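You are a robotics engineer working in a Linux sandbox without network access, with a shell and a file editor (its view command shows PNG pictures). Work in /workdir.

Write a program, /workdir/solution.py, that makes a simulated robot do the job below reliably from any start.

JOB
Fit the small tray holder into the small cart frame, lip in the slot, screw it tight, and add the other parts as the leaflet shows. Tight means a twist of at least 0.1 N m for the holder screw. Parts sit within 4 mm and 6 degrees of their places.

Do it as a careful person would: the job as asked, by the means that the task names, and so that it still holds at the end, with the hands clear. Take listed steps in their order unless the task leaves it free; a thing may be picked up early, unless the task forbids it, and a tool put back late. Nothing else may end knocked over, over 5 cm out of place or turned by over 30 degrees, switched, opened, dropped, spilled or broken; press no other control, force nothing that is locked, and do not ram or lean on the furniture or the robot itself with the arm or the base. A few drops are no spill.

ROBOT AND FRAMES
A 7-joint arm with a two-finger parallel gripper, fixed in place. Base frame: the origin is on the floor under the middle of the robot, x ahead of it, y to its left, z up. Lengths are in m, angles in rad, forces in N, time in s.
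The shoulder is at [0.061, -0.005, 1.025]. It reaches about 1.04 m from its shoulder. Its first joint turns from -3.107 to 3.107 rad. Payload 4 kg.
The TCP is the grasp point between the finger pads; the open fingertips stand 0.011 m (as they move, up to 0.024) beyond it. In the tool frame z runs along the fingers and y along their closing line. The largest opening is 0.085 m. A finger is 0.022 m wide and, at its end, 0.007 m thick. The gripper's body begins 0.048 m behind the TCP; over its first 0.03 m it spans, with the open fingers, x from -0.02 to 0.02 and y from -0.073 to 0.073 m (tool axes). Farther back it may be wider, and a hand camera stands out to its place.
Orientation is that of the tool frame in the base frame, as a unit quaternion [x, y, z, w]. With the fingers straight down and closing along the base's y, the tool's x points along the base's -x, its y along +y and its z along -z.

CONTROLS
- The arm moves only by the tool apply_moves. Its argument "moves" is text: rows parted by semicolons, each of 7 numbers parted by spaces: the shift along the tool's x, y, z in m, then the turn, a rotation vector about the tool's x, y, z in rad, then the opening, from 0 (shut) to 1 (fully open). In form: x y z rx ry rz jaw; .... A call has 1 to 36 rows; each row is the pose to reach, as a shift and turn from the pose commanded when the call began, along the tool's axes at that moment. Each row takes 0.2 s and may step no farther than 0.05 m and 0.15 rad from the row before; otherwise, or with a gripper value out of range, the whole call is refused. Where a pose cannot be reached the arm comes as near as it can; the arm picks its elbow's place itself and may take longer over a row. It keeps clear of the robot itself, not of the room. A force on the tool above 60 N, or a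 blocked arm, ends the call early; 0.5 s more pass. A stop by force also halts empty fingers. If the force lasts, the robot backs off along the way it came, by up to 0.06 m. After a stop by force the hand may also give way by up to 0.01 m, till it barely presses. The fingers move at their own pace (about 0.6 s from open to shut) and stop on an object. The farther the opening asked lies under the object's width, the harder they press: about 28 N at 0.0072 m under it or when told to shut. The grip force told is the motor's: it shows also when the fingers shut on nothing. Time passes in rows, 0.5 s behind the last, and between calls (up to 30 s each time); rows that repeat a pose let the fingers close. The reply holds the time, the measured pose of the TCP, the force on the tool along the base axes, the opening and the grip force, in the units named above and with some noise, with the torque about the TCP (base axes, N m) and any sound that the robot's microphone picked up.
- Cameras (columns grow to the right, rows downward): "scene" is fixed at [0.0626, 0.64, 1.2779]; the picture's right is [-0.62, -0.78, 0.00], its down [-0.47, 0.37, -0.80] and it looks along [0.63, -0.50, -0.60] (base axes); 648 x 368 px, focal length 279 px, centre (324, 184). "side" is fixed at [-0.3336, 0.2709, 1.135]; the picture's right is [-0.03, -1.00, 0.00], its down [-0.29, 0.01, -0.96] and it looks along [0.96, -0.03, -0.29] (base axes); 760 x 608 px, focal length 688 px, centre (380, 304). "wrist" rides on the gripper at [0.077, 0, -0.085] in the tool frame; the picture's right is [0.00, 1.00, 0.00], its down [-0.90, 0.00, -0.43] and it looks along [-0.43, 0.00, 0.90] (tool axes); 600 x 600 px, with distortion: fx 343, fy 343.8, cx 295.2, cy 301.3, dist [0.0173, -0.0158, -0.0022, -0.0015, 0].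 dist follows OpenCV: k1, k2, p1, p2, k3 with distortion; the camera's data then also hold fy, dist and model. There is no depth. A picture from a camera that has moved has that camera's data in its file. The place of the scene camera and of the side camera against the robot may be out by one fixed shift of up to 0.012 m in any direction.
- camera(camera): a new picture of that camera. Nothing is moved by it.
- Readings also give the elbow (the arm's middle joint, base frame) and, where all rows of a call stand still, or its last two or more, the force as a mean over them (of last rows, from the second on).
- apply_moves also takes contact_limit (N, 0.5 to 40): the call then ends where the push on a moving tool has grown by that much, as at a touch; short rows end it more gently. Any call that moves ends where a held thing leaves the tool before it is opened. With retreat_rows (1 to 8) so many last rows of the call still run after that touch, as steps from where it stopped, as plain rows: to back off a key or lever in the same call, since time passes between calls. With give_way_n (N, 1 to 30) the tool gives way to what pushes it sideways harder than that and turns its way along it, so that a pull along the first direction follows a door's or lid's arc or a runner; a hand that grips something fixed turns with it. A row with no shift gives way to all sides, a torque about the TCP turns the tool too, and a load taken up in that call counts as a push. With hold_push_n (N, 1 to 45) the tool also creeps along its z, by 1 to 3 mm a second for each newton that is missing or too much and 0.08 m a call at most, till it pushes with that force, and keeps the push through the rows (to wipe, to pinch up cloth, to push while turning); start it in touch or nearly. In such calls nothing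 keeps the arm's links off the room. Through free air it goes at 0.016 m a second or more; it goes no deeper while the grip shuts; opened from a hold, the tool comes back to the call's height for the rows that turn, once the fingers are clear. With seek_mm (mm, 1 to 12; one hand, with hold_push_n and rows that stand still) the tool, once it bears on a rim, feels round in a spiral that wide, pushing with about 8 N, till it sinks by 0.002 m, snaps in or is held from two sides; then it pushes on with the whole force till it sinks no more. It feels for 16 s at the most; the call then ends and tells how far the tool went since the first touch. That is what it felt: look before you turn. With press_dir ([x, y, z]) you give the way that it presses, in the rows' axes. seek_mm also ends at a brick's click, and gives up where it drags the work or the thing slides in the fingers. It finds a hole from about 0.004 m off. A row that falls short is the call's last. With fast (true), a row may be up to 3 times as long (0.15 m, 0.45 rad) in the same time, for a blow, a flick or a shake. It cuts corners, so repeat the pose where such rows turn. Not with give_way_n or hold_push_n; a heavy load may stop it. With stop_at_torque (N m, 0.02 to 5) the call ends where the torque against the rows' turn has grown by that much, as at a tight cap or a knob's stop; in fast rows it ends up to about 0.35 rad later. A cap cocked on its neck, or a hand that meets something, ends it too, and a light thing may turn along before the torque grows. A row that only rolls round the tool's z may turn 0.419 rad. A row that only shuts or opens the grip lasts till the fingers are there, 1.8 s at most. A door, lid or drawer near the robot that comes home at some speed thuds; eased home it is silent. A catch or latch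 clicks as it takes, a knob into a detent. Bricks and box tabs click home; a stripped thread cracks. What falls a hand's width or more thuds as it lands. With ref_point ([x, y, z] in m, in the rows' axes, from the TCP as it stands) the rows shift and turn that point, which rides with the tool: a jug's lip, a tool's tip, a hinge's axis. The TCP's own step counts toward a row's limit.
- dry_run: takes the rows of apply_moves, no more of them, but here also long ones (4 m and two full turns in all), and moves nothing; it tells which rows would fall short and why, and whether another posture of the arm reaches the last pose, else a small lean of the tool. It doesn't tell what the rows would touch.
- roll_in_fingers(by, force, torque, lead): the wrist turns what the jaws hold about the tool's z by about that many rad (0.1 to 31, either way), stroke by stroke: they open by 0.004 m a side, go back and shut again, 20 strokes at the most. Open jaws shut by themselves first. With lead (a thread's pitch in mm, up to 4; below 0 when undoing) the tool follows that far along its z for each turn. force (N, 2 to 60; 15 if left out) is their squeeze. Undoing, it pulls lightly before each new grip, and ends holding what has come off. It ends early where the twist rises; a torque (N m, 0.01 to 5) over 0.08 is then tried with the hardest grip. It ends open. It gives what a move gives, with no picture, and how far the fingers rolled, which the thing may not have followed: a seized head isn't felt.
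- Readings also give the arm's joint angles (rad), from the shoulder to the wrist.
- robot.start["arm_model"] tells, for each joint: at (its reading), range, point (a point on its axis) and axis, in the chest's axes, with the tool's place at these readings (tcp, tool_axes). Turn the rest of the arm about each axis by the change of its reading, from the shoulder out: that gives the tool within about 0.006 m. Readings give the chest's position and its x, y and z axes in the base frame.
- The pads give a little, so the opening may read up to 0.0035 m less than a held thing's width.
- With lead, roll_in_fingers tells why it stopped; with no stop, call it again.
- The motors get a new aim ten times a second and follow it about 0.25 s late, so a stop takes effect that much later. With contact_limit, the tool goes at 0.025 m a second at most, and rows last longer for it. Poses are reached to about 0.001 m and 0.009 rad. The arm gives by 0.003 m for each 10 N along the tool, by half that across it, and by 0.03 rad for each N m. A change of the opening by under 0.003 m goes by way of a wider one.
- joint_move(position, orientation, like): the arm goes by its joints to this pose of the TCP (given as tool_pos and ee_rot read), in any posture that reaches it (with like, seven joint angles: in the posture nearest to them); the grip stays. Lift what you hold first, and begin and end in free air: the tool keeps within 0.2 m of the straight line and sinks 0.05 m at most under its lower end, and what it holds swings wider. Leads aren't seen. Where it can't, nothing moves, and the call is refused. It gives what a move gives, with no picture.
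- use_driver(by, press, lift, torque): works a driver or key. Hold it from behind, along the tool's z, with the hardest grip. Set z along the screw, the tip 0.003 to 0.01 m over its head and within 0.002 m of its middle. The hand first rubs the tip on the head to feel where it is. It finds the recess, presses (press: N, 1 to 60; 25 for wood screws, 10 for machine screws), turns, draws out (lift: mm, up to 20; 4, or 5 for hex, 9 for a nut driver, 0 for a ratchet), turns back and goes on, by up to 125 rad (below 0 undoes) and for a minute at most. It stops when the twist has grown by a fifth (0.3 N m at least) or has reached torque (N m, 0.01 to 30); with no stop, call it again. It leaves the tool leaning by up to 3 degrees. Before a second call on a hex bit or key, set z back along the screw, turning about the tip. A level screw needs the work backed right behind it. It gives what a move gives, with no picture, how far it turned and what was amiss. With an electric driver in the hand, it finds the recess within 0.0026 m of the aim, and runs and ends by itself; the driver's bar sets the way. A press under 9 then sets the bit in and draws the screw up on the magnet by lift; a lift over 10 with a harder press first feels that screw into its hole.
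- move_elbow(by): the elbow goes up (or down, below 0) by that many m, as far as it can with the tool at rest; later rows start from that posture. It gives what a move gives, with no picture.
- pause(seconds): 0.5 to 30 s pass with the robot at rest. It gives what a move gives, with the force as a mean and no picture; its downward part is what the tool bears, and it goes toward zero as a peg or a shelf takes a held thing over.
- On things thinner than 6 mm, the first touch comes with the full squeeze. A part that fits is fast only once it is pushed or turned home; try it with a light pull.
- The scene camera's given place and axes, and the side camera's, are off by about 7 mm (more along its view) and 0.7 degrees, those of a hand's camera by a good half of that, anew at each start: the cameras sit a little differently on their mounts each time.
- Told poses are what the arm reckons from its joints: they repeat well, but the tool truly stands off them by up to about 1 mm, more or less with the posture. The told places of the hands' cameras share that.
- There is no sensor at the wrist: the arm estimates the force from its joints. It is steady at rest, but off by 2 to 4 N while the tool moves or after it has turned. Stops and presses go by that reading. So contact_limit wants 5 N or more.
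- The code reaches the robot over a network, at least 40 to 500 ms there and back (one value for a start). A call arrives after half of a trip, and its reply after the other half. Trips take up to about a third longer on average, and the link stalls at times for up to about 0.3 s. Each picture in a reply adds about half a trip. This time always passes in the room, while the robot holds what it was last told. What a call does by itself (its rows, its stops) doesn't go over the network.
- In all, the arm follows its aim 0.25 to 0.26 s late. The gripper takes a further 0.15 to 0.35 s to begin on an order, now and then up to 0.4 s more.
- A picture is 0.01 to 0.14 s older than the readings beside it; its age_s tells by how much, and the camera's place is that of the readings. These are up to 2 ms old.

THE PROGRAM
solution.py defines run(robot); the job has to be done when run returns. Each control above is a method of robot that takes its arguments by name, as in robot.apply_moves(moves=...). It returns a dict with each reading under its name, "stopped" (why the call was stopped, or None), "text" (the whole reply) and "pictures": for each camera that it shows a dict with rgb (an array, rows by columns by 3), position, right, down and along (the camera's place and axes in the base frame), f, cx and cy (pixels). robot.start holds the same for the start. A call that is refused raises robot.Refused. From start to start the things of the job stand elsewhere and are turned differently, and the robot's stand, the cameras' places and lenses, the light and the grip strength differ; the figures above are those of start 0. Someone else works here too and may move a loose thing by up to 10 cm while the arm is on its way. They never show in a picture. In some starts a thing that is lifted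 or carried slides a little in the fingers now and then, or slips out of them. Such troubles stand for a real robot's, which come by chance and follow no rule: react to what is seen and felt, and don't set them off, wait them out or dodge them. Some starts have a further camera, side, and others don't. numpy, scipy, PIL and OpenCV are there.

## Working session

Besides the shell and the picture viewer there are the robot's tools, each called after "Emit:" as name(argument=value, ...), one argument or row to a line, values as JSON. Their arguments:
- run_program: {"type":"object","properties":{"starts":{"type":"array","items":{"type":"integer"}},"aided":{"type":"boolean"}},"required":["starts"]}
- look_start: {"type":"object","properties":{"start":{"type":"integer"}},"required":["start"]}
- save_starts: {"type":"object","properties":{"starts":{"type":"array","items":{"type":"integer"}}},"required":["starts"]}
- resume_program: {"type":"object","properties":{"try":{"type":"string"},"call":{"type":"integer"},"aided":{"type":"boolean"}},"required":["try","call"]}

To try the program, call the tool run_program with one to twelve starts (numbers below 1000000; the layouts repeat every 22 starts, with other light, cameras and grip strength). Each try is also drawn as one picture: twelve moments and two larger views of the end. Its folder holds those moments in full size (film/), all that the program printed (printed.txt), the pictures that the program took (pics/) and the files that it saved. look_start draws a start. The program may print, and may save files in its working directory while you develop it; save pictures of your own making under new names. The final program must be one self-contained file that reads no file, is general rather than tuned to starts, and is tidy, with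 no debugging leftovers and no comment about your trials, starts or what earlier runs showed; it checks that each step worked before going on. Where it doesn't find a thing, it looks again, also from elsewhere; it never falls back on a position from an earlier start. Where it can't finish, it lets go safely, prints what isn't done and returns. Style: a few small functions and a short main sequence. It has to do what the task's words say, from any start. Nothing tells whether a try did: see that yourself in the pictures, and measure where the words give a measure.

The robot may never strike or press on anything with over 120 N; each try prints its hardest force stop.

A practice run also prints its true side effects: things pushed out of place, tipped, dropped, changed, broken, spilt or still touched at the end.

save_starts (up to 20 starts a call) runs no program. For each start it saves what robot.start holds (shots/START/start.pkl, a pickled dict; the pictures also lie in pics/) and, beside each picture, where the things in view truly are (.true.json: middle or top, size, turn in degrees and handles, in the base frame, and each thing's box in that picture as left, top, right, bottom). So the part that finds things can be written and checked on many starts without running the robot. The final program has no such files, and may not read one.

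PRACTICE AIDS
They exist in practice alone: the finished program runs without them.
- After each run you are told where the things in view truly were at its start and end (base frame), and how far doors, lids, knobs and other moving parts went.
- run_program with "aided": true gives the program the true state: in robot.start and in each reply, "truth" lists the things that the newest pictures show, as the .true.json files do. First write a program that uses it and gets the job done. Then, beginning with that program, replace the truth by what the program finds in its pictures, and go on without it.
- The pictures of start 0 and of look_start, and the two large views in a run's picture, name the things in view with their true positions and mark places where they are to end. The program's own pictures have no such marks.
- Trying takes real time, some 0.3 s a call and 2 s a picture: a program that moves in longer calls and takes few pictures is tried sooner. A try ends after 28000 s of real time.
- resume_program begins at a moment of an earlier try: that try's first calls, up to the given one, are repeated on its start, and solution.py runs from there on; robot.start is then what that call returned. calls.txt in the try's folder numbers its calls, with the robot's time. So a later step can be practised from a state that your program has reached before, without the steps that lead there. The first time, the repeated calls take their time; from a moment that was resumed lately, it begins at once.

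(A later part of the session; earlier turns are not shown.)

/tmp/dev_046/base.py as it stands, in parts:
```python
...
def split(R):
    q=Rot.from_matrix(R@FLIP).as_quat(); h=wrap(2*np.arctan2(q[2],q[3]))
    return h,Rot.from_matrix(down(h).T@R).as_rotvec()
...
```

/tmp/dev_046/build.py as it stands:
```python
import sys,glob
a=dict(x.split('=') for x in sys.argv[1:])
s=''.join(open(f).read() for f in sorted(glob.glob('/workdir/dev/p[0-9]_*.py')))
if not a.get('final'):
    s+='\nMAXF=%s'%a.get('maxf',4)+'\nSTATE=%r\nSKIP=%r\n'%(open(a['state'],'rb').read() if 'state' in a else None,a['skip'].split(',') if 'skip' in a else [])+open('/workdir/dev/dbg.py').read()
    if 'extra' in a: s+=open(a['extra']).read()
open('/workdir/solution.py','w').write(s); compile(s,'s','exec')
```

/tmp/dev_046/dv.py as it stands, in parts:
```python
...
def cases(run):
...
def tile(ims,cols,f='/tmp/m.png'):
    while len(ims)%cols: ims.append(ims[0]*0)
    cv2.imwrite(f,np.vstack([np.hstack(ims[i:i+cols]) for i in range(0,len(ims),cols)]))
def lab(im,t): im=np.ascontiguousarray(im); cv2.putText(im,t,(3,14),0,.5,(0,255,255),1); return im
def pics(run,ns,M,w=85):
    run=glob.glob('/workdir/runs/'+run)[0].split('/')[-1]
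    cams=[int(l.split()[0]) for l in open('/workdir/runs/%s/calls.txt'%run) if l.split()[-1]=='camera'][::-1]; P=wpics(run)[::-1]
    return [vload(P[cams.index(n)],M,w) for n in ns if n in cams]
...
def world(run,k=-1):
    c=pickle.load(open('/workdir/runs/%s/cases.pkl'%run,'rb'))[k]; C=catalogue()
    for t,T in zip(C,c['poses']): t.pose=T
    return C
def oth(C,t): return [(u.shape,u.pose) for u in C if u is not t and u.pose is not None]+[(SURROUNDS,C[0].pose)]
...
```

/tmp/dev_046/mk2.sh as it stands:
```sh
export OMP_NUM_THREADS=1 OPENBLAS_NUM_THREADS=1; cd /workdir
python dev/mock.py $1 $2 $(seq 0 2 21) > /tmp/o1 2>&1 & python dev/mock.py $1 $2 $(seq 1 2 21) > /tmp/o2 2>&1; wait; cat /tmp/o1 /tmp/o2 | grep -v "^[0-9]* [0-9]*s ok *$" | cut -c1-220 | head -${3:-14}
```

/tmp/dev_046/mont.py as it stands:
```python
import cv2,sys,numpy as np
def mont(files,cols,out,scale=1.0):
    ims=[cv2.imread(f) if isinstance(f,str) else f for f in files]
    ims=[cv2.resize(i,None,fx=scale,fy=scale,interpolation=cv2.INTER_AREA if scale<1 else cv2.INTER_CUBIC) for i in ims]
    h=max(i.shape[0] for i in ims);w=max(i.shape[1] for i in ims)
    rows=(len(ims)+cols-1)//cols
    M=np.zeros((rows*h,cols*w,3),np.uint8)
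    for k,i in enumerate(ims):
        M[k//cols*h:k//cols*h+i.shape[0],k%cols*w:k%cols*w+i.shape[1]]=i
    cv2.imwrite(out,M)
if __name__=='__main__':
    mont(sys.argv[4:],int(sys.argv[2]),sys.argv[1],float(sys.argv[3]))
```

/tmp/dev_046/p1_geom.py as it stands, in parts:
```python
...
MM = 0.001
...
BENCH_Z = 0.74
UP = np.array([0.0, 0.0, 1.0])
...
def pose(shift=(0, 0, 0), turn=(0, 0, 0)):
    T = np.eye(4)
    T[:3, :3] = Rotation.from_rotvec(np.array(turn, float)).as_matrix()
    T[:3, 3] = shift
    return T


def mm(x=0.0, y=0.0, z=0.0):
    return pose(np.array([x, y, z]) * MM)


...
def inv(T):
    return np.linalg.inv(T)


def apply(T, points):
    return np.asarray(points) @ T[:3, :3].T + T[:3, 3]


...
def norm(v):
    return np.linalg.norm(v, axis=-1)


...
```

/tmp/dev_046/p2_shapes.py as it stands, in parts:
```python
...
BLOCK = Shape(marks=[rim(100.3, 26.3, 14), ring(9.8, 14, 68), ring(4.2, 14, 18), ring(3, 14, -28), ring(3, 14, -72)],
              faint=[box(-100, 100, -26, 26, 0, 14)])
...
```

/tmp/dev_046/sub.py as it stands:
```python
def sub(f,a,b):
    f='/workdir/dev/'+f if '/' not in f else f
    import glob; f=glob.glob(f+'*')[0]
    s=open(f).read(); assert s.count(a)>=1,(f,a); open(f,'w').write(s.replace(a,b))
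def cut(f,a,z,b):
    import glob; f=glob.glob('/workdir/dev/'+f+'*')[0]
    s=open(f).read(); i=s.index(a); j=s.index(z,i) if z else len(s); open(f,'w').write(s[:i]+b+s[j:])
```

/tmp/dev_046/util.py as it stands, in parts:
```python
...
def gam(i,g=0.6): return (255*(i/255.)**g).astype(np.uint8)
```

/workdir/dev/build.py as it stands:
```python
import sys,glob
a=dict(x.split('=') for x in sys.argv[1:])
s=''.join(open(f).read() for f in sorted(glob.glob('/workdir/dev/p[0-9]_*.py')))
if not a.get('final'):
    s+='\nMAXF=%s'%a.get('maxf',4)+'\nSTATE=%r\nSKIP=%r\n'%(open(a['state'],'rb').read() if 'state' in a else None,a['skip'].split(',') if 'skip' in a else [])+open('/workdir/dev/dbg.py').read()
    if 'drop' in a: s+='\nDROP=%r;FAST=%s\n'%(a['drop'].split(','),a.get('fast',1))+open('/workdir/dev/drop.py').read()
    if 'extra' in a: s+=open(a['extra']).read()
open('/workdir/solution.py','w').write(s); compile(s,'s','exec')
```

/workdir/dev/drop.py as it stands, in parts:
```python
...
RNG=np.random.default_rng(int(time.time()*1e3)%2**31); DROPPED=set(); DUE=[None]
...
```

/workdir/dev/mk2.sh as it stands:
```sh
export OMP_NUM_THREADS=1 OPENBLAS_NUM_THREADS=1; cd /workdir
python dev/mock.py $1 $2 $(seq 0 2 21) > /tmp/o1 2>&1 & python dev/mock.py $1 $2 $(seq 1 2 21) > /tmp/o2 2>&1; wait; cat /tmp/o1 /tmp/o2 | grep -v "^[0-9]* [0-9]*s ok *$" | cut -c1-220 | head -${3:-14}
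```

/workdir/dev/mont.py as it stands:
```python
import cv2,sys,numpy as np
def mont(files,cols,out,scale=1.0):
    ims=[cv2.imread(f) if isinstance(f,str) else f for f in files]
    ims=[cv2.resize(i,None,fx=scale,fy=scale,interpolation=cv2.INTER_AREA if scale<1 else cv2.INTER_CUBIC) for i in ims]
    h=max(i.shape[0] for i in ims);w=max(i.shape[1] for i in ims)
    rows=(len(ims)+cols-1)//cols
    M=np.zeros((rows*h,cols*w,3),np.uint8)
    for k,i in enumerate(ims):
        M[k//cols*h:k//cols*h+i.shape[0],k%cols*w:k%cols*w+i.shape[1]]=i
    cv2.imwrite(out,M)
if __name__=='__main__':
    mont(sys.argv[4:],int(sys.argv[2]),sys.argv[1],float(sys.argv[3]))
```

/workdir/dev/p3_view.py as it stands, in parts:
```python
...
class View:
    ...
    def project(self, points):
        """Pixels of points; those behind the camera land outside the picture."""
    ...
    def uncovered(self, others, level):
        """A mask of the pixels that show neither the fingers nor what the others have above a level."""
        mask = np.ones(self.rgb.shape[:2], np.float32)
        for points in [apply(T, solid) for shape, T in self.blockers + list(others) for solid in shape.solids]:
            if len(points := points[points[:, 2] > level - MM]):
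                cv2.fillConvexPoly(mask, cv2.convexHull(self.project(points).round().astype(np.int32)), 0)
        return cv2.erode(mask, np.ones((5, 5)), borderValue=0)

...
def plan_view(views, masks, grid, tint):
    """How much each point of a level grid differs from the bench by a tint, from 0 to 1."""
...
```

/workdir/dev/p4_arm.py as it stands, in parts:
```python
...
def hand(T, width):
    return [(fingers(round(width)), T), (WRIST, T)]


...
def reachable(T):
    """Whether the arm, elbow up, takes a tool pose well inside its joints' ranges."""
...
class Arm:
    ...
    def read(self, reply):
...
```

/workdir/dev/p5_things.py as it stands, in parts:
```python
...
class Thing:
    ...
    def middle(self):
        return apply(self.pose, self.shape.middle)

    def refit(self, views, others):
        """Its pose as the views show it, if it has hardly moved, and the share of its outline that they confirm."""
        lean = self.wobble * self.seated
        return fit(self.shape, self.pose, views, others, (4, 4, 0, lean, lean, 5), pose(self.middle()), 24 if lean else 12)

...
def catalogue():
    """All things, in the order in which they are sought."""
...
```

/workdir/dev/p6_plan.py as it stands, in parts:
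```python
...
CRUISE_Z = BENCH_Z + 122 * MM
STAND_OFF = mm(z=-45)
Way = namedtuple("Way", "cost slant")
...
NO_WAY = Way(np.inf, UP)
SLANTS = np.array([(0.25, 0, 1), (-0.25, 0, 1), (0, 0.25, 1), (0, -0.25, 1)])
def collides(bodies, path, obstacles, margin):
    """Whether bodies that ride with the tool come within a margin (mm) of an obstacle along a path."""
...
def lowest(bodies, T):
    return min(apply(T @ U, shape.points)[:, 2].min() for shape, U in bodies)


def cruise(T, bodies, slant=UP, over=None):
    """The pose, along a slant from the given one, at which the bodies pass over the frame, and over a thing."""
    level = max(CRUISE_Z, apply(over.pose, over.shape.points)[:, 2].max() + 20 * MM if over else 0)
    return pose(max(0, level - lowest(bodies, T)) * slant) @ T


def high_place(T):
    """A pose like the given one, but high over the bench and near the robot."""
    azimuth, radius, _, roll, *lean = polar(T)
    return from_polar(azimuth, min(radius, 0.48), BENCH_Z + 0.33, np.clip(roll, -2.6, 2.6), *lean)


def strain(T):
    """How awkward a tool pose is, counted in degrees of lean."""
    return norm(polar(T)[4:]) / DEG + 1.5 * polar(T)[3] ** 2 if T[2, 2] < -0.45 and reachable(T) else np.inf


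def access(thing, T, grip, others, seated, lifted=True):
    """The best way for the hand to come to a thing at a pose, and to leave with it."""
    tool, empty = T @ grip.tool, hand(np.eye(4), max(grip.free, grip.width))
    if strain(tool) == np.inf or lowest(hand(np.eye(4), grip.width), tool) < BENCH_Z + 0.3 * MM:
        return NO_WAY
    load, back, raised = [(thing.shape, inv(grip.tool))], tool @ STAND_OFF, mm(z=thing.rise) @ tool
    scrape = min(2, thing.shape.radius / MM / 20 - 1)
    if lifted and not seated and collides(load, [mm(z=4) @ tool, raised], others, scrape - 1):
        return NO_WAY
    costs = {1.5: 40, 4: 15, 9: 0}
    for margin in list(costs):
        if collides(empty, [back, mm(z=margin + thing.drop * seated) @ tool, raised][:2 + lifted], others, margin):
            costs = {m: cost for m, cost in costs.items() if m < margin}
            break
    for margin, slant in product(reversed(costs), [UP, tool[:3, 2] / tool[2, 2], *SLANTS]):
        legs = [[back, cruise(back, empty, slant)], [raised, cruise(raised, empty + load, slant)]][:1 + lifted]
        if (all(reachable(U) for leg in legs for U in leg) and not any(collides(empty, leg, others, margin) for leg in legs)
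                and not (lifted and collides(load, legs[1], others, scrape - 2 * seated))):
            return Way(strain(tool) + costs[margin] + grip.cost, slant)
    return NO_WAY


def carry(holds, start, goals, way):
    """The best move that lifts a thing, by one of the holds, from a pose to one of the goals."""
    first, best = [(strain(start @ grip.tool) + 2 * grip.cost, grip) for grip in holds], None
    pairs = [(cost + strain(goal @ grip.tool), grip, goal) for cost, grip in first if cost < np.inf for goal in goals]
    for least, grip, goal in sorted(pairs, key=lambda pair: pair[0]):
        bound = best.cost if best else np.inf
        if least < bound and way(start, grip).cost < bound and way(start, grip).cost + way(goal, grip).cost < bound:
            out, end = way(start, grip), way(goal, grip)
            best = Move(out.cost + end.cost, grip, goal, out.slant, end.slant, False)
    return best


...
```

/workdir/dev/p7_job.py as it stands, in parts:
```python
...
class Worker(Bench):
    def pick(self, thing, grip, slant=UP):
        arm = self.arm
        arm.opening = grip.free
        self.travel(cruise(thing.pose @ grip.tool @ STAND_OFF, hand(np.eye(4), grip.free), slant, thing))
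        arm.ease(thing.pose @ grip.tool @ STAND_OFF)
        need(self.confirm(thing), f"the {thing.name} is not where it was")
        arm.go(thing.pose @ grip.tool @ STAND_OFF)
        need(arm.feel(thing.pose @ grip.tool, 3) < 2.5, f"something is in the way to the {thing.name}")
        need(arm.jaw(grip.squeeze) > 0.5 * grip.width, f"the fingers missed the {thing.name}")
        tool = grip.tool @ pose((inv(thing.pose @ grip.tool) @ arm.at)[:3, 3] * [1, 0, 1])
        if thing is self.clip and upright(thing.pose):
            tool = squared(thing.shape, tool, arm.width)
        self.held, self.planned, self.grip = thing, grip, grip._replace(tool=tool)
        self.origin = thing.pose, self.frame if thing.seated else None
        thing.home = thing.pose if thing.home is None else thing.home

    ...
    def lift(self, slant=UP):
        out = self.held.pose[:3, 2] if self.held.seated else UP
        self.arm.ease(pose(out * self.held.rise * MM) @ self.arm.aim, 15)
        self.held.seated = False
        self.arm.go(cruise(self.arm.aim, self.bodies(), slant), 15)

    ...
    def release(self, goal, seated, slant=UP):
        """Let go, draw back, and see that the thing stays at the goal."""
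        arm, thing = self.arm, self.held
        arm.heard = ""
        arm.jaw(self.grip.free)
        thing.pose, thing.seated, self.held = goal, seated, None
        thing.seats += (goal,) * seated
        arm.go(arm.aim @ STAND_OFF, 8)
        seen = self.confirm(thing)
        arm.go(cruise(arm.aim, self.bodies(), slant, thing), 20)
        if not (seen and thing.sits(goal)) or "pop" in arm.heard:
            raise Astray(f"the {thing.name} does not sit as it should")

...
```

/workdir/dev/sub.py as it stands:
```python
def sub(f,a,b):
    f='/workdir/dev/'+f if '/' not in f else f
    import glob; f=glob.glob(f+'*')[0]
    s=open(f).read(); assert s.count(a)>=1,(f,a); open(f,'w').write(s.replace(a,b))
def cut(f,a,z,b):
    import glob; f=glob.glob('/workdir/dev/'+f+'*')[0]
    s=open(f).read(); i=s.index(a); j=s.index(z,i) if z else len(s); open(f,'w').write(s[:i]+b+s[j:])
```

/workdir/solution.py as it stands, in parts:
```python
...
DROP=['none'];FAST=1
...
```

```bash
cd /workdir; python - <<'E'
exec(open('/workdir/dev/sub.py').read())
cut('p6_','def access(','def carry','''def access(thing, T, grip, others, seated, lifted=True):
    """The best way for the hand to come to a thing at a pose, and to leave with it."""
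    tool, empty = T @ grip.tool, hand(np.eye(4), max(grip.free, grip.width))
    if strain(tool) == np.inf or lowest(hand(np.eye(4), grip.width), tool) < BENCH_Z + 0.3 * MM:
        return NO_WAY
    rise = 4 if T is thing.pose and not seated else thing.rise
    load, back, raised = [(thing.shape, inv(grip.tool))], tool @ STAND_OFF, mm(z=rise) @ tool
    scrape = min(2, thing.shape.radius / MM / 20 - 1)
    if lifted and not seated and T is not thing.pose and collides(load, [mm(z=4) @ tool, raised], others, scrape - 1):
        return NO_WAY
    costs = {1.5: 40, 4: 15, 9: 0}
    for margin in list(costs):
        if collides(empty, [back, mm(z=margin + thing.drop * seated) @ tool, raised][:2 + (lifted and rise > 4)], others, margin):
            costs = {m: cost for m, cost in costs.items() if m < margin}
            break
    for margin, slant in product(reversed(costs), [UP, tool[:3, 2] / tool[2, 2], *SLANTS]):
        start = raised if rise > 4 else pose(12 * MM * slant) @ tool
        legs = [[back, cruise(back, empty, slant)], [start, cruise(start, empty + load, slant)]][:1 + lifted]
        if (all(reachable(U) for leg in legs for U in leg) and not any(collides(empty, leg, others, margin) for leg in legs)
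                and not (lifted and collides(load, legs[1], others, scrape - 2 * seated))):
            return Way(strain(tool) + costs[margin] + grip.cost, slant)
    return NO_WAY


''')
cut('p6_','def access(','def carry','''def access(thing, T, grip, others, seated, lifted=True):
    """The best way for the hand to come to a thing at a pose, and to leave with it.

    Things are set down, and taken out of seats, plumb; else the whole way may slant.
    """
    tool, empty = T @ grip.tool, hand(np.eye(4), max(grip.free, grip.width))
    if strain(tool) == np.inf or lowest(hand(np.eye(4), grip.width), tool) < BENCH_Z + 0.3 * MM:
        return NO_WAY
    load, back, raised = [(thing.shape, inv(grip.tool))], tool @ STAND_OFF, mm(z=thing.rise) @ tool
    plumb, scrape = lifted and (seated or T is not thing.pose), min(2, thing.shape.radius / MM / 20 - 1)
    if plumb and not seated and collides(load, [mm(z=4) @ tool, raised], others, scrape - 1):
        return NO_WAY
    costs = {1.5: 40, 4: 15, 9: 0}
    for margin in list(costs):
        if collides(empty, [back, mm(z=margin + thing.drop * seated) @ tool, raised][:2 + plumb], others, margin):
            costs = {m: cost for m, cost in costs.items() if m < margin}
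            break
    for margin, slant in product(reversed(costs), [UP, tool[:3, 2] / tool[2, 2], *SLANTS]):
        start = raised if plumb else pose(12 * MM * slant) @ tool
        legs = [[back, cruise(back, empty, slant)], [start, cruise(start, empty + load, slant)]][:1 + lifted]
        if (all(reachable(U) for leg in legs for U in leg) and not any(collides(empty, leg, others, margin) for leg in legs)
                and not (lifted and collides(load, legs[1], others, scrape - 2 * (seated or not plumb)))):
            return Way(strain(tool) + costs[margin] + grip.cost, slant)
    return NO_WAY


''')
sub('p6_','scrape - 2 * (seated or not plumb)','scrape - 2 * seated')
sub('p7_','if self.held.seated else UP','if self.held.seated else slant')
E
python dev/build.py drop=none maxf=99; time sh dev/mk2.sh
```

```text
0 13s ok  ['reach@129', 'reach@153'] 
2 17s ok  ['reach@143', 'reach@167'] 
16 11s ok  ['hit@31', 'hit@32'] 
3 15s ok  ['reach@28'] 
5 15s ok  ['hit@63', 'hit@64'] 
7 26s ok  ['reach@135', 'reach@174'] 
19 14s ok  ['reach@111', 'reach@135'] 
21 14s ok  ['reach@111', 'reach@135'] 
real	2m47.812s
user	5m24.573s
sys	0m4.651s
```

```bash
cd /workdir; grep -E "@(2[0-9]|3[0-5]) " /tmp/mock/log16 | cut -c1-120 | head -5; grep -E "@(5[4-9]|6[0-6]) " /tmp/mock/log5 | cut -c1-120| head -5; grep -E "@(2[0-9]|3[0-2]) " /tmp/mock/log3 | cut -c1-120| head -5; grep -E "@(12[0-9]|13[0-2]) " /tmp/mock/log0 | cut -c1-120| head -5
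```

```text
   @21 confirm tray holder 0.90 moved [ 0. -0.  0.  0.  0. -0.] [-296.3  -89.5    0. ] y-0 t0.0 
   @28 hold tray holder w26.0 ['0.90', '0.90', '0.90', '0.90'] [-0.  0.  0. -0. -0.  0.] 
  @28 over [ 0.  0. 47.] y-0 t0.0 roll/lean [78. -0.  8.]
   @30 hold tray holder w26.0 ['0.90', '0.90', '0.90', '0.90'] [-0. -0. -0. -0. -0.  0.] 
   @35 confirm tray holder 0.90 moved [0. 0. 0. 0. 0. 0.] [ 0.  0. 47.] y-0 t0.0 
   @60 hold tray holder w26.0 ['0.90', '0.90', '0.90', '0.90'] [-0. -0. -0. -0.  0. -0.] 
  @60 over [-0.  0. 47.] y-0 t0.0 roll/lean [105.  -0.   8.]
   @62 hold tray holder w26.0 ['0.90', '0.90', '0.90', '0.90'] [-0. -0.  0. -0.  0. -0.] 
   @21 confirm hose clip 0.90 moved [0. 0. 0. 0. 0. 0.] [-39.7 -48.3   0. ] y-149 t0.0 
   @30 hold hose clip w18.0 ['0.90', '0.90', '0.90', '0.90'] [ 0.  0. -0. -0.  0.  0.] 
   @121 hold screwdriver w33.0 ['0.90', '0.90', '0.90', '0.90'] [-0. -0. -0. -0. -0. -0.] 
  @121 over [106.   0.   0.] y-30 t0.0 roll/lean [ 81.  -0. -55.]
   @123 hold screwdriver w33.0 ['0.90', '0.90', '0.90', '0.90'] [-0. -0. -0. -0. -0.  0.] 
   @129 confirm screwdriver 0.90 moved [ 0.  0.  0.  0.  0. -0.] [106.   0.   0.] y-30 t0.0 
  @130 pick screwdriver [106.   0.   0.] y-30 t0.0 roll/lean [82.  0.  0.] w 33
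```

```bash
cd /workdir; python - <<'E'
exec(open('/workdir/dev/sub.py').read())
cut('p6_','def cruise(','def high_place','''def cruise(T, bodies, slant=UP, over=0):
    """The pose, along a slant from the given one, at which the bodies pass over the frame and over a height."""
    return pose(max(0, max(CRUISE_Z, over + 20 * MM) - lowest(bodies, T)) * slant) @ T


''')
sub('p6_','cruise(back, empty, slant)]','cruise(back, empty, slant, thing.top(T))]')
sub('p5_','''    def refit(''','''    def top(self, T):
        return apply(T, self.shape.points)[:, 2].max()

    def refit(''')
sub('p7_','slant, thing))','slant, thing.top(thing.pose)))')
sub('p7_','slant, thing), 20)','slant, thing.top(goal)), 20)')
E
python dev/build.py drop=none maxf=99; time sh dev/mk2.sh; grep -E "@(2[0-9]|3[0-2]) " /tmp/mock/log3 | cut -c1-120| head -5;  grep "pick hose" /tmp/mock/log3
```

```text
16 11s ok  ['hit@31', 'hit@32'] 
3 19s ok  ['reach@28'] 
5 19s ok  ['hit@63', 'hit@64'] 
7 29s ok  ['reach@135'] 
   @21 confirm hose clip 0.90 moved [0. 0. 0. 0. 0. 0.] [-39.7 -48.3   0. ] y-149 t0.0 
   @30 hold hose clip w18.0 ['0.90', '0.90', '0.90', '0.90'] [ 0.  0. -0. -0.  0.  0.] 
  @18 pick hose clip [-39.7 -48.3   0. ] y-149 t0.0 roll/lean [-13.   0. -20.] w 31
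  @283 pick hose clip [-257.   100.     4.8] y-120 t0.0 roll/lean [-45.  -0.   0.] w 27.4
real	3m3.935s
user	5m55.719s
sys	0m5.318s
```

```bash
cd /workdir; cat >> dev/drop.py <<'E'
if RNG.random()<.5: DROP=[k for k in DROP if k!='holder']
E
python dev/build.py drop=holder,screw,cup,foil,drip,strainer,clip maxf=999
```

```text
(no output)
```

Emit:
run_program(
  starts=[2,19,13,16,17,18,20,3],
  aided=true,
)

```text
start 2: the program ran to its end; ended at 899 s after 403 calls; force stops 0; side effects: none; picture: runs/047_start2/film.png
truly, at the start (base frame, m): small tray holder middle [0.331, 0.285, 0.769], turned -41.0 degrees; grease cup middle [0.521, 0.148, 0.755], turned 139.0 degrees; foil insert middle [0.802, -0.247, 0.756], turned -121.0 degrees; small drip tray middle [0.779, -0.035, 0.763], turned -48.0 degrees; drain strainer middle [0.655, 0.148, 0.754], turned 74.0 degrees; holder screw middle [0.506, 0.255, 0.751], turned 135.0 degrees; holder screw middle [0.514, 0.289, 0.751], turned -80.0 degrees; hose clip middle [0.417, 0.392, 0.749], turned 66.0 degrees
truly, at the end (base frame, m): small tray holder middle [0.588, 0.157, 0.816], turned -45.0 degrees; grease cup middle [0.475, 0.571, 0.755], turned 137.0 degrees; foil insert middle [0.802, -0.247, 0.756], turned -121.0 degrees; small drip tray middle [0.779, -0.035, 0.763], turned -48.0 degrees; drain strainer middle [0.515, 0.375, 0.761], turned 91.0 degrees; holder screw middle [0.48, 0.128, 0.826], turned -126.0 degrees; holder screw middle [0.562, 0.046, 0.826], turned -12.0 degrees; hose clip middle [0.417, 0.392, 0.749], turned 66.0 degrees; grease catcher leaflet middle [0.742, 0.421, 0.873], turned -45.0 degrees
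END calls 403 ['ainer+', 'e cup+', 'older+', 'screw+', 'screw+', 'FAIL screwdriver: the screwdriver is not to be seen']

start 19: the program ran to its end; ended at 881 s after 296 calls; force stops 0; side effects: none; picture: runs/047_start19/film.png
truly, at the start (base frame, m): small tray holder middle [0.496, -0.002, 0.769], turned -88.0 degrees; grease cup middle [0.506, -0.491, 0.755], turned 138.0 degrees; foil insert middle [0.446, -0.701, 0.756], turned 54.0 degrees; small drip tray middle [0.719, -0.601, 0.763], turned -116.0 degrees; drain strainer middle [0.595, -0.236, 0.754], turned 122.0 degrees; holder screw middle [0.63, 0.032, 0.751], turned 68.0 degrees; holder screw middle [0.741, 0.052, 0.751], turned -90.0 degrees; hose clip middle [0.743, 0.093, 0.749], turned 177.0 degrees; cross screwdriver middle [0.629, 0.188, 0.755], turned -1.0 degrees
truly, at the end (base frame, m): small tray holder middle [0.577, -0.257, 0.816], turned -90.0 degrees; grease cup middle [0.506, -0.491, 0.755], turned 138.0 degrees; foil insert middle [0.446, -0.701, 0.756], turned 54.0 degrees; small drip tray middle [0.719, -0.601, 0.763], turned -116.0 degrees; drain strainer middle [0.68, -0.049, 0.761], turned 124.0 degrees; holder screw middle [0.48, -0.198, 0.826], turned 37.0 degrees; holder screw middle [0.48, -0.311, 0.833], turned -89.0 degrees; hose clip middle [0.743, 0.093, 0.749], turned 177.0 degrees; cross screwdriver middle [0.578, -0.363, 0.842], turned -134.0 degrees; grease catcher leaflet middle [0.863, -0.216, 0.873], turned -94.0 degrees
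END calls 296 ['ainer+', 'older+', 'screw+', 'FAIL second screw: the hand cannot get at the second screw', 'FAIL screwdriver: the hand cannot get at the screwdriver']

start 13: the program ran to its end; ended at 376 s after 100 calls; force stops 0; side effects: none; picture: runs/047_start13/film.png
truly, at the start (base frame, m): small tray holder middle [0.429, 0.17, 0.769], turned -99.0 degrees; grease cup middle [0.39, -0.352, 0.755], turned 111.0 degrees; foil insert middle [0.388, -0.53, 0.756], turned 151.0 degrees; small drip tray middle [0.628, -0.449, 0.763], turned 37.0 degrees; drain strainer middle [0.696, 0.019, 0.754], turned 121.0 degrees; holder screw middle [0.499, -0.063, 0.751], turned -177.0 degrees; holder screw middle [0.572, 0.08, 0.751], turned 92.0 degrees; hose clip middle [0.683, 0.283, 0.757], turned 109.0 degrees; cross screwdriver middle [0.467, 0.324, 0.755], turned -10.0 degrees
truly, at the end (base frame, m): small tray holder middle [0.429, 0.17, 0.769], turned -99.0 degrees; grease cup middle [0.39, -0.352, 0.755], turned 111.0 degrees; foil insert middle [0.388, -0.53, 0.756], turned 151.0 degrees; small drip tray middle [0.628, -0.449, 0.763], turned 37.0 degrees; drain strainer middle [0.696, 0.019, 0.754], turned 121.0 degrees; holder screw middle [0.572, 0.08, 0.751], turned 92.0 degrees; hose clip middle [0.683, 0.283, 0.757], turned 109.0 degrees; grease catcher leaflet middle [0.854, -0.17, 0.873], turned -90.0 degrees
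END calls 100 ['FAIL first screw: the hand cannot get at the first screw']

start 16: the program ran to its end; ended at 474 s after 196 calls; force stops 0; side effects: none; picture: runs/047_start16/film.png
truly, at the start (base frame, m): small tray holder middle [0.723, -0.038, 0.769], turned -135.0 degrees; grease cup middle [0.292, -0.415, 0.755], turned 17.0 degrees; foil insert middle [0.177, -0.538, 0.756], turned -135.0 degrees; small drip tray middle [0.47, -0.576, 0.763], turned -60.0 degrees; drain strainer middle [0.53, -0.117, 0.754], turned -43.0 degrees; holder screw middle [0.669, -0.281, 0.751], turned 158.0 degrees; hose clip middle [0.704, -0.209, 0.757], turned -113.0 degrees
truly, at the end (base frame, m): small tray holder middle [0.723, -0.038, 0.769], turned -135.0 degrees; grease cup middle [0.292, -0.415, 0.755], turned 17.0 degrees; foil insert middle [0.177, -0.538, 0.756], turned -135.0 degrees; small drip tray middle [0.47, -0.576, 0.763], turned -60.0 degrees; drain strainer middle [0.53, -0.117, 0.754], turned -43.0 degrees; holder screw middle [0.892, -0.138, 0.757], turned 135.0 degrees; hose clip middle [0.704, -0.209, 0.757], turned -113.0 degrees
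END calls 196 ['FAIL second screw: a pose is out of reach']

start 17: the program ran to its end; ended at 1534 s after 608 calls; force stops 0; side effects: none; picture: runs/047_start17/film.png
truly, at the start (base frame, m): small tray holder middle [0.397, 0.139, 0.769], turned -1.0 degrees; grease cup middle [0.57, -0.071, 0.755], turned -92.0 degrees; foil insert middle [0.455, -0.615, 0.756], turned 16.0 degrees; small drip tray middle [0.484, -0.403, 0.763], turned 19.0 degrees; drain strainer middle [0.529, 0.188, 0.754], turned 147.0 degrees; holder screw middle [0.742, 0.153, 0.751], turned 74.0 degrees; holder screw middle [0.685, 0.232, 0.751], turned -101.0 degrees; hose clip middle [0.704, -0.027, 0.757], turned 152.0 degrees
truly, at the end (base frame, m): small tray holder middle [0.526, -0.106, 0.816], turned -90.0 degrees; grease cup middle [0.529, -0.107, 0.776], turned 90.0 degrees; foil insert middle [0.526, -0.111, 0.82], turned -180.0 degrees; small drip tray middle [0.528, -0.108, 0.83], turned -90.0 degrees; drain strainer middle [0.521, -0.106, 0.826], turned 122.0 degrees; holder screw middle [0.43, -0.164, 0.826], turned 55.0 degrees; holder screw middle [0.43, -0.048, 0.826], turned -131.0 degrees; hose clip middle [0.529, -0.212, 0.834], turned 90.0 degrees; grease catcher leaflet middle [0.861, -0.164, 0.873], turned -91.0 degrees
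END calls 608 ['e cup+', 'older', 'screw+', 'screw+', 'river+', 'river+', 'e cup+', 'FAIL foil insert: the hand cannot get at the foil insert', ' tray+', 'FAIL strainer: something is in the way to the strainer', ' clip+']

start 18: the program ran to its end; ended at 528 s after 185 calls; force stops 0; side effects: gc holder is still touched; picture: runs/047_start18/film.png
truly, at the start (base frame, m): small tray holder middle [0.374, 0.126, 0.769], turned -92.0 degrees; grease cup middle [0.42, -0.349, 0.755], turned 50.0 degrees; foil insert middle [0.342, -0.561, 0.756], turned -19.0 degrees; small drip tray middle [0.593, -0.429, 0.763], turned 1.0 degrees; drain strainer middle [0.527, -0.171, 0.754], turned -127.0 degrees; holder screw middle [0.509, -0.077, 0.751], turned -101.0 degrees; holder screw middle [0.512, 0.162, 0.751], turned 15.0 degrees; hose clip middle [0.398, -0.014, 0.757], turned -146.0 degrees
truly, at the end (base frame, m): small tray holder middle [0.202, 0.185, 0.769], turned -120.0 degrees; grease cup middle [0.42, -0.349, 0.755], turned 50.0 degrees; foil insert middle [0.342, -0.561, 0.756], turned -19.0 degrees; small drip tray middle [0.593, -0.429, 0.763], turned 1.0 degrees; drain strainer middle [0.579, 0.051, 0.761], turned -94.0 degrees; holder screw middle [0.51, 0.013, 0.744], turned -31.0 degrees; holder screw middle [0.512, 0.162, 0.751], turned 15.0 degrees; hose clip middle [0.398, -0.014, 0.757], turned -146.0 degrees; cross screwdriver middle [0.465, 0.269, 0.755], turned 2.0 degrees
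END calls 185 ['ainer+', 'FAIL first screw: the first screw is not where it was']

start 20: the program ran to its end; ended at 558 s after 167 calls; force stops 0; side effects: none; picture: runs/047_start20/film.png
truly, at the start (base frame, m): small tray holder middle [0.271, 0.383, 0.769], turned -45.0 degrees; grease cup middle [0.412, 0.107, 0.755], turned -117.0 degrees; foil insert middle [0.753, -0.137, 0.756], turned -151.0 degrees; small drip tray middle [0.724, 0.091, 0.763], turned 55.0 degrees; drain strainer middle [0.579, 0.232, 0.754], turned 56.0 degrees; holder screw middle [0.602, 0.376, 0.751], turned -148.0 degrees; holder screw middle [0.571, 0.165, 0.751], turned -9.0 degrees; hose clip middle [0.282, 0.163, 0.757], turned -39.0 degrees
truly, at the end (base frame, m): small tray holder middle [0.271, 0.383, 0.769], turned -45.0 degrees; grease cup middle [0.412, 0.107, 0.755], turned -117.0 degrees; foil insert middle [0.753, -0.137, 0.756], turned -151.0 degrees; small drip tray middle [0.724, 0.091, 0.763], turned 55.0 degrees; drain strainer middle [0.445, 0.446, 0.761], turned 94.0 degrees; holder screw middle [0.602, 0.376, 0.751], turned -148.0 degrees; holder screw middle [0.353, 0.535, 0.758], turned 52.0 degrees; hose clip middle [0.282, 0.163, 0.757], turned -39.0 degrees
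END calls 167 ['ainer+', 'FAIL second screw: the hand met something on its way']

start 3: the program ran to its end; ended at 509 s after 174 calls; force stops 0; side effects: none; picture: runs/047_start3/film.png
truly, at the start (base frame, m): small tray holder middle [0.48, -0.155, 0.769], turned -130.0 degrees; grease cup middle [0.086, -0.446, 0.755], turned 150.0 degrees; foil insert middle [-0.016, -0.617, 0.756], turned 131.0 degrees; small drip tray middle [0.224, -0.612, 0.763], turned 139.0 degrees; drain strainer middle [0.224, -0.287, 0.754], turned 119.0 degrees; holder screw middle [0.418, -0.379, 0.751], turned 159.0 degrees; holder screw middle [0.804, -0.347, 0.751], turned 142.0 degrees; hose clip middle [0.326, -0.354, 0.757], turned 76.0 degrees
truly, at the end (base frame, m): small tray holder middle [0.48, -0.155, 0.769], turned -130.0 degrees; grease cup middle [0.086, -0.446, 0.755], turned 150.0 degrees; foil insert middle [-0.016, -0.617, 0.756], turned 131.0 degrees; small drip tray middle [0.224, -0.612, 0.763], turned 139.0 degrees; drain strainer middle [0.224, -0.287, 0.754], turned 119.0 degrees; holder screw middle [0.596, -0.237, 0.744], turned -84.0 degrees; holder screw middle [0.804, -0.347, 0.751], turned 142.0 degrees; hose clip middle [0.326, -0.354, 0.757], turned 76.0 degrees; grease catcher leaflet middle [0.561, -0.602, 0.873], turned -128.0 degrees; cross screwdriver middle [0.67, -0.114, 0.755], turned -29.0 degrees
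END calls 174 ['FAIL second screw: the hand cannot get at the second screw']
```

```bash
cd /workdir; cat > dev/d.sh <<'E'
# d.sh RUN from-pattern [n] : compact log from a pattern on
sed -n "/$2/,\$p" /workdir/runs/$1/log.txt | grep -vE "move_elbow|^   base|^   w |SEEK|match [a-z ]* None|'heard': 'thud'" | sed -E "s/(first|second) screw/scr/g; s/  */ /g; s/\[ /[/g; s/ \]/]/g; s/(-?[0-9]+)\.[0-9]?([] ])/\1\2/g; s/'//g; s/roll.lean //; s/moved \[[^]]*\] //; s/stopped in row [0-9]+: //; s/the force on the tool changed.*/force/" | cut -c1-${4:-130} | head -${3:-20}
E
for s in 13 3 16; do echo "#### $s"; sh dev/d.sh 047_start$s "DROP [a-z]* screw" 16; done
```

```text
#### 13
 @51 DROP scr [-302 99 121] y60 t0.2
 @51 FAULT the held thing left the tool 
 @52 FAULT the scr left the fingers 
 @52 hold scr w0 [0.29, 0.31, 0.33, 0.00] [0 -0 -0 -0 0 -0] TRUE d[-24 0 -114] t80
 match scr [-139 247 13] y-91 t66 0.74/0.39 0 alt [-202 -98 -38] y81 t70 0.85/0.50 TRUE d[-46 -193 1] t0
 @63 FAULT the hand cannot get at the scr 
 match scr [-133 249 5] y-89 t81 0.98/0.47 0 alt [27 250 7] y-90 t80 0.92/0.47 TRUE d[-52 -195 6] t0
 @70 FAULT the hand cannot get at the scr 
 match scr [38 250 4] y-91 t81 1.00/0.47 0 alt [-133 250 4] y-89 t82 0.99/0.47 TRUE d[-223 -196 8] t0
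 @80 FAULT the hand cannot get at the scr 
 match scr [-127 249 9] y-89 t80 0.93/0.51 0 alt [183 278 56] y-28 t76 0.90/0.49 TRUE d[-58 -194 3] t0
 @89 FAULT the hand cannot get at the scr 
 match scr [-133 249 7] y-90 t81 0.89/0.49 0 alt [40 250 9] y-90 t80 0.91/0.46 TRUE d[-52 -194 4] t0
 @98 FAULT the hand cannot get at the scr 
Stopped: the hand cannot get at the scr. Not done: clear the frame, fit the holder, put in the scr, put in the scr, tighten the sc
END calls 100 cpu 198 [@51 the held thing left the tool, @52 the scr left the fingers, @63 the hand cannot get at the scr, @70 the
#### 3
 @57 DROP scr [-348 99 107] y-59 t0.7
 @59 FAULT the scr left the fingers 
 @59 hold scr w0 [0.00, 0.00, 0.00, 0.00] [0 -0 0 -0 -0 0] TRUE d[37 -40 -35] t80
 match scr [-357 -92 2] y3 t87 0.66/0.46 0 alt [-336 -105 -1] y-99 t83 0.78/0.47 TRUE d[37 152 2] t80
 @68 FAULT the hand cannot get at the scr 
 match scr [-216 10 34] y84 t81 0.98/0.35 0 alt [-359 -70 -2] y4 t88 0.95/0.43 TRUE d[-94 38 -32] t80
 @75 pick scr [-216 10 34] y84 t81 [145 35 -49] w 14.269873300720992
 @78 confirm scr 0.24 [-216 10 34] y84 t81 TRUE d[-94 38 -32] t80
 @81 FAULT the fingers missed the scr 
 match scr [-234 -95 -0] y4 t80 0.67/0.48 0 alt [-237 -60 -1] y3 t81 1.00/0.48 TRUE d[-85 155 2] t80
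 @146 FAULT the hand cannot get at the scr 
 match scr [-210 140 58] y175 t87 0.77/0.40 0 alt [-236 -69 -1] y3 t84 1.00/0.45 TRUE d[-88 -81 -53] t80
 @154 pick scr [-210 140 58] y175 t87 [58 -35 -47] w 10.6
 @158 confirm scr 0.10 [-210 140 58] y175 t87 TRUE d[-88 -81 -53] t80
 @158 FAULT the scr is not where it was 
 match scr [-212 196 7] y-83 t79 0.96/0.46 0 alt [-330 4 62] y95 t83 0.79/0.44 TRUE d[-98 -125 -1] t80
#### 16
 @52 DROP scr [-346 99 29] y-30 t0.2
 @53 FAULT the scr left the fingers 
 @53 hold scr w0 [0.00, 0.00, 0.00, 0.00] [-0 -0 0 -0 -0 -0] TRUE d[7 -0 -23] t75
 match scr [-366 -5 34] y89 t85 0.74/0.38 0 alt [-199 55 133] y87 t75 0.71/0.35 TRUE d[26 93 -18] t75
 @62 pick scr [-366 -5 34] y89 t85 [99 -34 -45] w 14.963219708121311
 @66 confirm scr 0.26 [-366 -5 34] y89 t85 TRUE d[26 93 -18] t75
 @69 FAULT the fingers missed the scr 
 match scr [-363 -5 34] y100 t82 0.88/0.38 0 alt [-217 -104 -0] y178 t77 0.99/0.49 TRUE d[26 93 -18] t75
 @80 pick scr [-363 -5 34] y100 t82 [161 34 -45] w 10.137799509195634
 @85 confirm scr 0.16 [-363 -5 34] y100 t82 TRUE d[26 93 -18] t75
 @88 FAULT the fingers missed the scr 
 match scr [-363 -54 2] y1 t88 0.59/0.48 0 alt [-341 96 1] y-30 t13 0.61/0.45 TRUE d[12 154 14] t75
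 @163 FAULT the hand cannot get at the scr 
 match scr [-229 13 40] y-6 t82 0.88/0.31 0 alt [-344 -113 -4] y-89 t86 0.94/0.45 TRUE d[-120 86 -22] t75
 @172 pick scr [-229 13 40] y-6 t82 [47 21 27] w 10.104572484604223
 @177 confirm scr 0.46 [-229 13 40] y-6 t82 TRUE d[-120 86 -22] t75
```

```bash
cd /workdir; cat >> dev/dv.py <<'E'
def searches(pat,name='',first=True):
    out=[]
    for run in sorted(glob.glob('/workdir/runs/'+pat)):
        run=run.split('/')[-1]; C=catalogue(); seen=[]
        for c in pickle.load(open('/workdir/runs/%s/cases.pkl'%run,'rb')):
            c=NS(**c)
            if c.kind!='search' or not c.fell or name not in c.name: continue
            i=[t.name for t in C].index(c.name); c.C=catalogue(); c.run=run; c.thing=c.C[i]; c.shape=c.thing.shape; c.F=c.poses[0]
            for t,T in zip(c.C,c.poses): t.pose=T
            c.thing.seats=c.seats; key={'first screw':'r screw','second screw':'r screw','screwdriver':'driver'}.get(c.name,c.name)
            L=[t for t in c.truth or [] if key in t['name']]
            if key=='r screw': o=c.C[21-i]; L=[t for t in L if o.pose is None or norm(t['centre']-o.middle())>.008]
            c.tr=L[0] if L else None; c.p=np.array(c.tr['centre']) if L else None
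            if first and any(n==c.name and (p is None and c.p is None or p is not None and c.p is not None and norm(p-c.p)<.002) for n,p in seen): continue
            seen.append((c.name,c.p)); c.others=oth(c.C,c.thing)[:-1]; c.views=lambda c=c: pics(c.run,range(c.n0+1,c.n+1),c.mount.copy()); c.tag='%s@%d'%(run[1:3]+'_'+run[9:],c.n); out.append(c)
    return out
def spot(v,p,size=(240,200),s=4):
    u=v.project(p); im=cv2.getRectSubPix(gam(v.rgb,.7)[:,:,::-1],(int(size[0]/s),int(size[1]/s)),(float(u[0]),float(u[1]))); return cv2.resize(im,size,interpolation=cv2.INTER_CUBIC)
E
cat > /tmp/a.py <<'E'
exec(open('/workdir/dev/dv.py').read())
ims=[]
for c in searches('047_*',' screw'):
    if c.p is None: print(c.tag,'unseen'); continue
    ok=c.match and norm(apply(c.match[0],c.shape.middle)-c.p)<.005
    print(c.tag,(apply(inv(c.F),c.p)*1000).round(),c.tr['tilt'],'OK %.2f/%.2f'%c.match[1:3] if ok else 'miss',round(norm((c.p-c.point)[:2])*1000))
    if c.tr['tilt']>30: ims+=[lab(spot(v,c.p,(200,160)),c.tag) for v in c.views()]
tile(ims[:36],6)
E
python /tmp/a.py
```

```text
47_13@63 [-328.  101.   18.] 80 miss 25
47_13@70 unseen
47_16@62 [-340.   99.   17.] 75 miss 7
47_17@145 [-58. -99.  86.] 0 OK 0.83/0.45 0
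47_17@174 [ 58. -99.  86.] 0 miss 1
47_18@105 [-169.   30.    4.] 81 miss 62
47_19@176 [ 54. -97.  93.] 26 miss 5
47_2@221 [-58. -99.  86.] 0 OK 0.84/0.45 1
47_20@108 [-335.   99.   18.] 79 miss 12
47_3@68 [-309.   60.    4.] 80 miss 55
```

View /tmp/m.png

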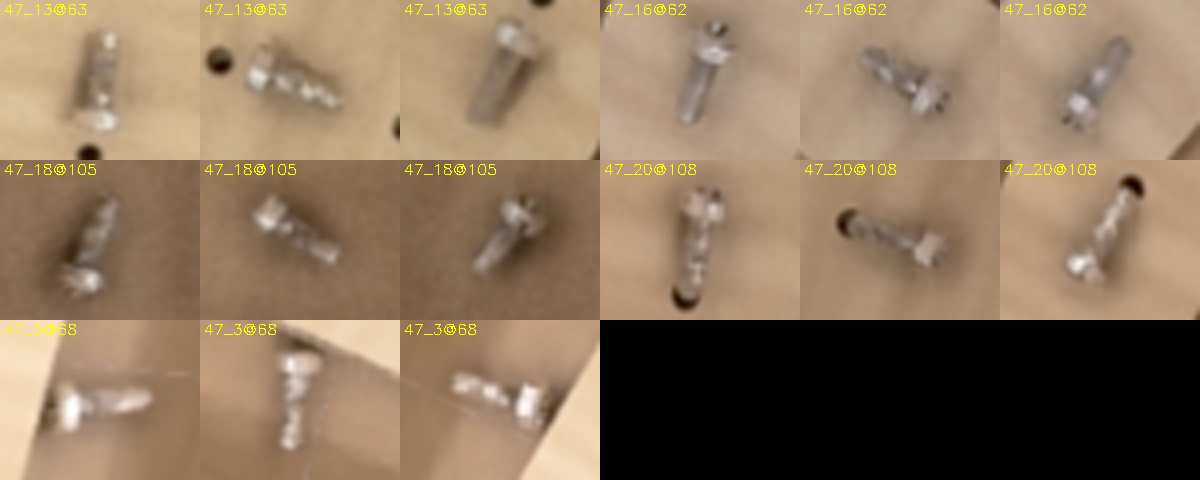

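```bash
cd /workdir; cat > /tmp/a.py <<'E'
exec(open('/workdir/dev/dv.py').read())
ims=[]
for c in searches('047_*',' screw'):
    if c.p is None or c.tr['tilt']<30: continue
    V=c.views(); lev=14*MM if c.p[2]>.75 else 0
    O=[o for o in c.others if o[0] is not BLOCK or not lev]
    masks=[v.uncovered(O,BENCH_Z) for v in V]
    x,y=np.meshgrid(np.arange(-.45,-.06,1.5*MM),np.arange(.28,-.04,-1.5*MM))
    g=apply(c.F,np.dstack([x,y,np.full_like(x,lev+5*MM)]))
    for tint in ((0,-.6,-1.1),(.4,-.6,-1.1)):
        p=plan_view(V,masks,g,tint); ims.append(lab(cv2.cvtColor(np.uint8(np.clip(p*500+50,0,255)),cv2.COLOR_GRAY2BGR),c.tag))
tile(ims[0::2]+ims[1::2],5)
E
python /tmp/a.py
```

```text
(no output)
```

View /tmp/m.png

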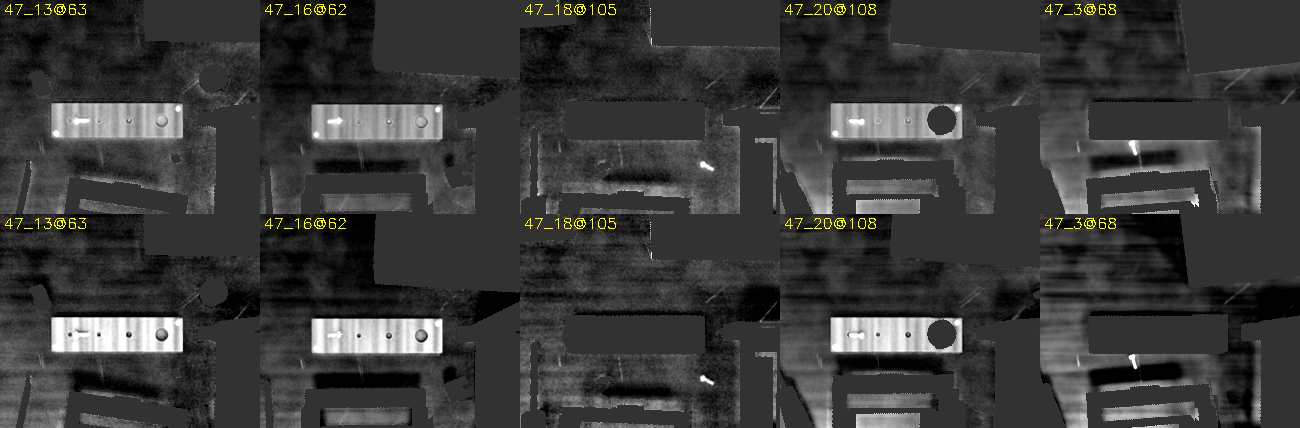

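```bash
cd /workdir; sh dev/d.sh 047_start17 "DROP second screw" 7; sh dev/d.sh 047_start17 "DROP foil" 8; sh dev/d.sh 047_start17 "DROP strainer" 12; echo; sh dev/d.sh 047_start2 "DROP screwdriver" 5; grep -m3 "match screwdriver None" runs/047_start2/log.txt; echo;  sh dev/d.sh 047_start19 "DROP screwdriver" 7; echo; grep -B3 -m2 "reach" runs/047_start16/log.txt | cut -c1-400; grep -c DROP runs/047_*/log.txt | tr '\n' ' '
```

```text
 @162 DROP scr [58 -99 94] y-30 t0.2
 @162 FAULT the held thing left the tool 
 @163 FAULT the scr left the fingers 
 @163 hold scr w0 [0.00, 0.79, 0.88, 0.00] [-0 0 -4 0 0 -0] TRUE d[0 -0 -15] t0
 match scr [71 -30 46] y177 t89 0.88/0.46 0 alt [57 -101 74] y-30 t7 0.87/0.45 TRUE d[-2 -69 39] t0
 @174 FAULT the hand cannot get at the scr 
 match scr [-53 27 45] y92 t86 0.96/0.39 0 alt [59 -100 74] y-30 t6 0.86/0.45 TRUE d[-3 -137 41] t0
 @330 DROP foil insert [200 22 122] y44 t0.1
 @330 FAULT the held thing left the tool 
 @331 FAULT the foil insert left the fingers 
 @331 hold foil insert w72 [0.21, 0.19, 0.20, 0.14] [0 -0 -0 -0 -0 0] TRUE d[85 -38 -109] t21
 match foil insert [-0 3 19] y-1 t3 0.70/0.45 1 alt [116 -255 0] y148 t0 0.14/0.24 TRUE d[284 -19 -6] t21
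 @347 pick foil insert [-0 3 19] y-1 t3 [-79 0 -4] w 77
 @350 confirm foil insert 0.39 [-0 3 19] y-1 t3 TRUE d[284 -19 -6] t21
 @350 FAULT the foil insert is not where it was 
 @418 DROP strainer [1 0 66] y-31 t0.3
 @419 apply_moves [1 -0 109] [-0.9, 2.7, -0] 0.0137 {stopped: force
 @420 apply_moves [4 -2 105] [0.0, -1.7, 8] 0.0137 {the tool went since the first touch: [-0.002, -0.0037, -0.0047]}
 release at [3 -2 62] y-31 t0.4
 @425 confirm strainer 0.26 [0 -1 61] y-30 t0 TRUE d[-0 -3 10] t3
 @426 FAULT the strainer does not sit as it should 
 match strainer [0 -2 86] y-91 t3 0.95/0.54 0 alt [0 0 108] y-94 t12 0.42/0.58 TRUE d[0 -0 13] t3
 @433 pick strainer [0 -2 86] y-91 t3 [12 1 -23] w 40
 @436 confirm strainer 0.72 [-0 -4 86] y-91 t3 TRUE d[0 0 13] t3
 @438 apply_moves [1 14 123] [0.5, 0.7, 1] 0.0518 {stopped: force
 @439 apply_moves [1 12 121] [-0.5, -0.2, 1] 0.0518 {stopped: force
 @440 apply_moves [0 12 120] [-2.4, -0.4, 1] 0.0518 {stopped: force

 @257 DROP screwdriver [-402 6 127] y-103 t86.4
 @257 FAULT the held thing left the tool 
 @258 FAULT the screwdriver left the fingers 
 @258 hold screwdriver w0 [0.00, 0.00, 0.01, 0.01] [-0 0 -0 -0 -0 0] TRUE d[-119 82 -118] t22
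 match screwdriver [-458 43 4] y-149 t86 0.95/0.42 0 alt [-628 -71 4] y32 t86 0.24/0.42 TRUE d[1 -1 4] t22
   match screwdriver None alt [110.6  -6.3  -3.4] y26 t2.7 0.21/0.45 
   match screwdriver None alt [127.8  -5.  -26.6] y15 t8.8 0.32/0.45 
   match screwdriver None alt [106.   -0.9  -4.6] y29 t2.0 0.17/0.45 

 @222 DROP screwdriver [-389 137 83] y-122 t86.8
 @224 apply_moves [-474 8 53] [-0.4, -1.6, -1] 0 {stopped: force
 @225 apply_moves [-474 8 53] [2.9, 0.9, 2] 0 {stopped: force
 @227 FAULT the screwdriver left the fingers 
 @227 hold screwdriver w0 [0.24, 0.29, 0.12, 0.30] [0 -0 -0 -0 -0 0] TRUE d[4 4 -90] t22
 match screwdriver [-389 143 4] y-120 t86 0.91/0.44 0 alt [-488 -36 4] y58 t86 0.21/0.44 TRUE d[0 0 4] t22
 @235 pick screwdriver [-389 143 4] y-120 t86 [-52 0 32] w 33

  @52 DROP second screw [-346.9   99.9   29.4] y-30 t0.2
  @53 FAULT the second screw left the fingers 
   @53 hold second screw w0.0 ['0.00', '0.00', '0.00', '0.00'] [-0. -0.  0. -0. -0. -0.] TRUE d[  7.3  -0.5 -23.4] t75
    @57 move_elbow [-333.8   13.7  241.1] [-0.7, -1.7, -0.5] 0.0851 {'out of reach, approached as far as the arm can': 'row 1'}
   match second screw [-366.5   -5.3   34.3] y89 t85.1 0.74/0.38 0 alt [-199.8   55.4  133.7] y87 t75.2 0.71/0.35 TRUE d[ 26.5  93.7 -18.2] t75
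  @62 SEEK second screw [-366.5   -5.3   34.3] y89 t85.1
  @62 pick second screw [-366.5   -5.3   34.3] y89 t85.1 roll/lean [ 99. -34. -45.] w 14.963219708121311
    @64 move_elbow [-364.5  -44.2  158.2] [-1.2, -4.1, 0.1] 0.0244 {'out of reach, approached as far as the arm can': 'row 1'}
runs/047_start13/log.txt:1 runs/047_start16/log.txt:1 runs/047_start17/log.txt:8 runs/047_start18/log.txt:2 runs/047_start19/log.txt:5 runs/047_start2/log.txt:6 runs/047_start20/log.txt:2 runs/047_start3/log.txt:1 
```

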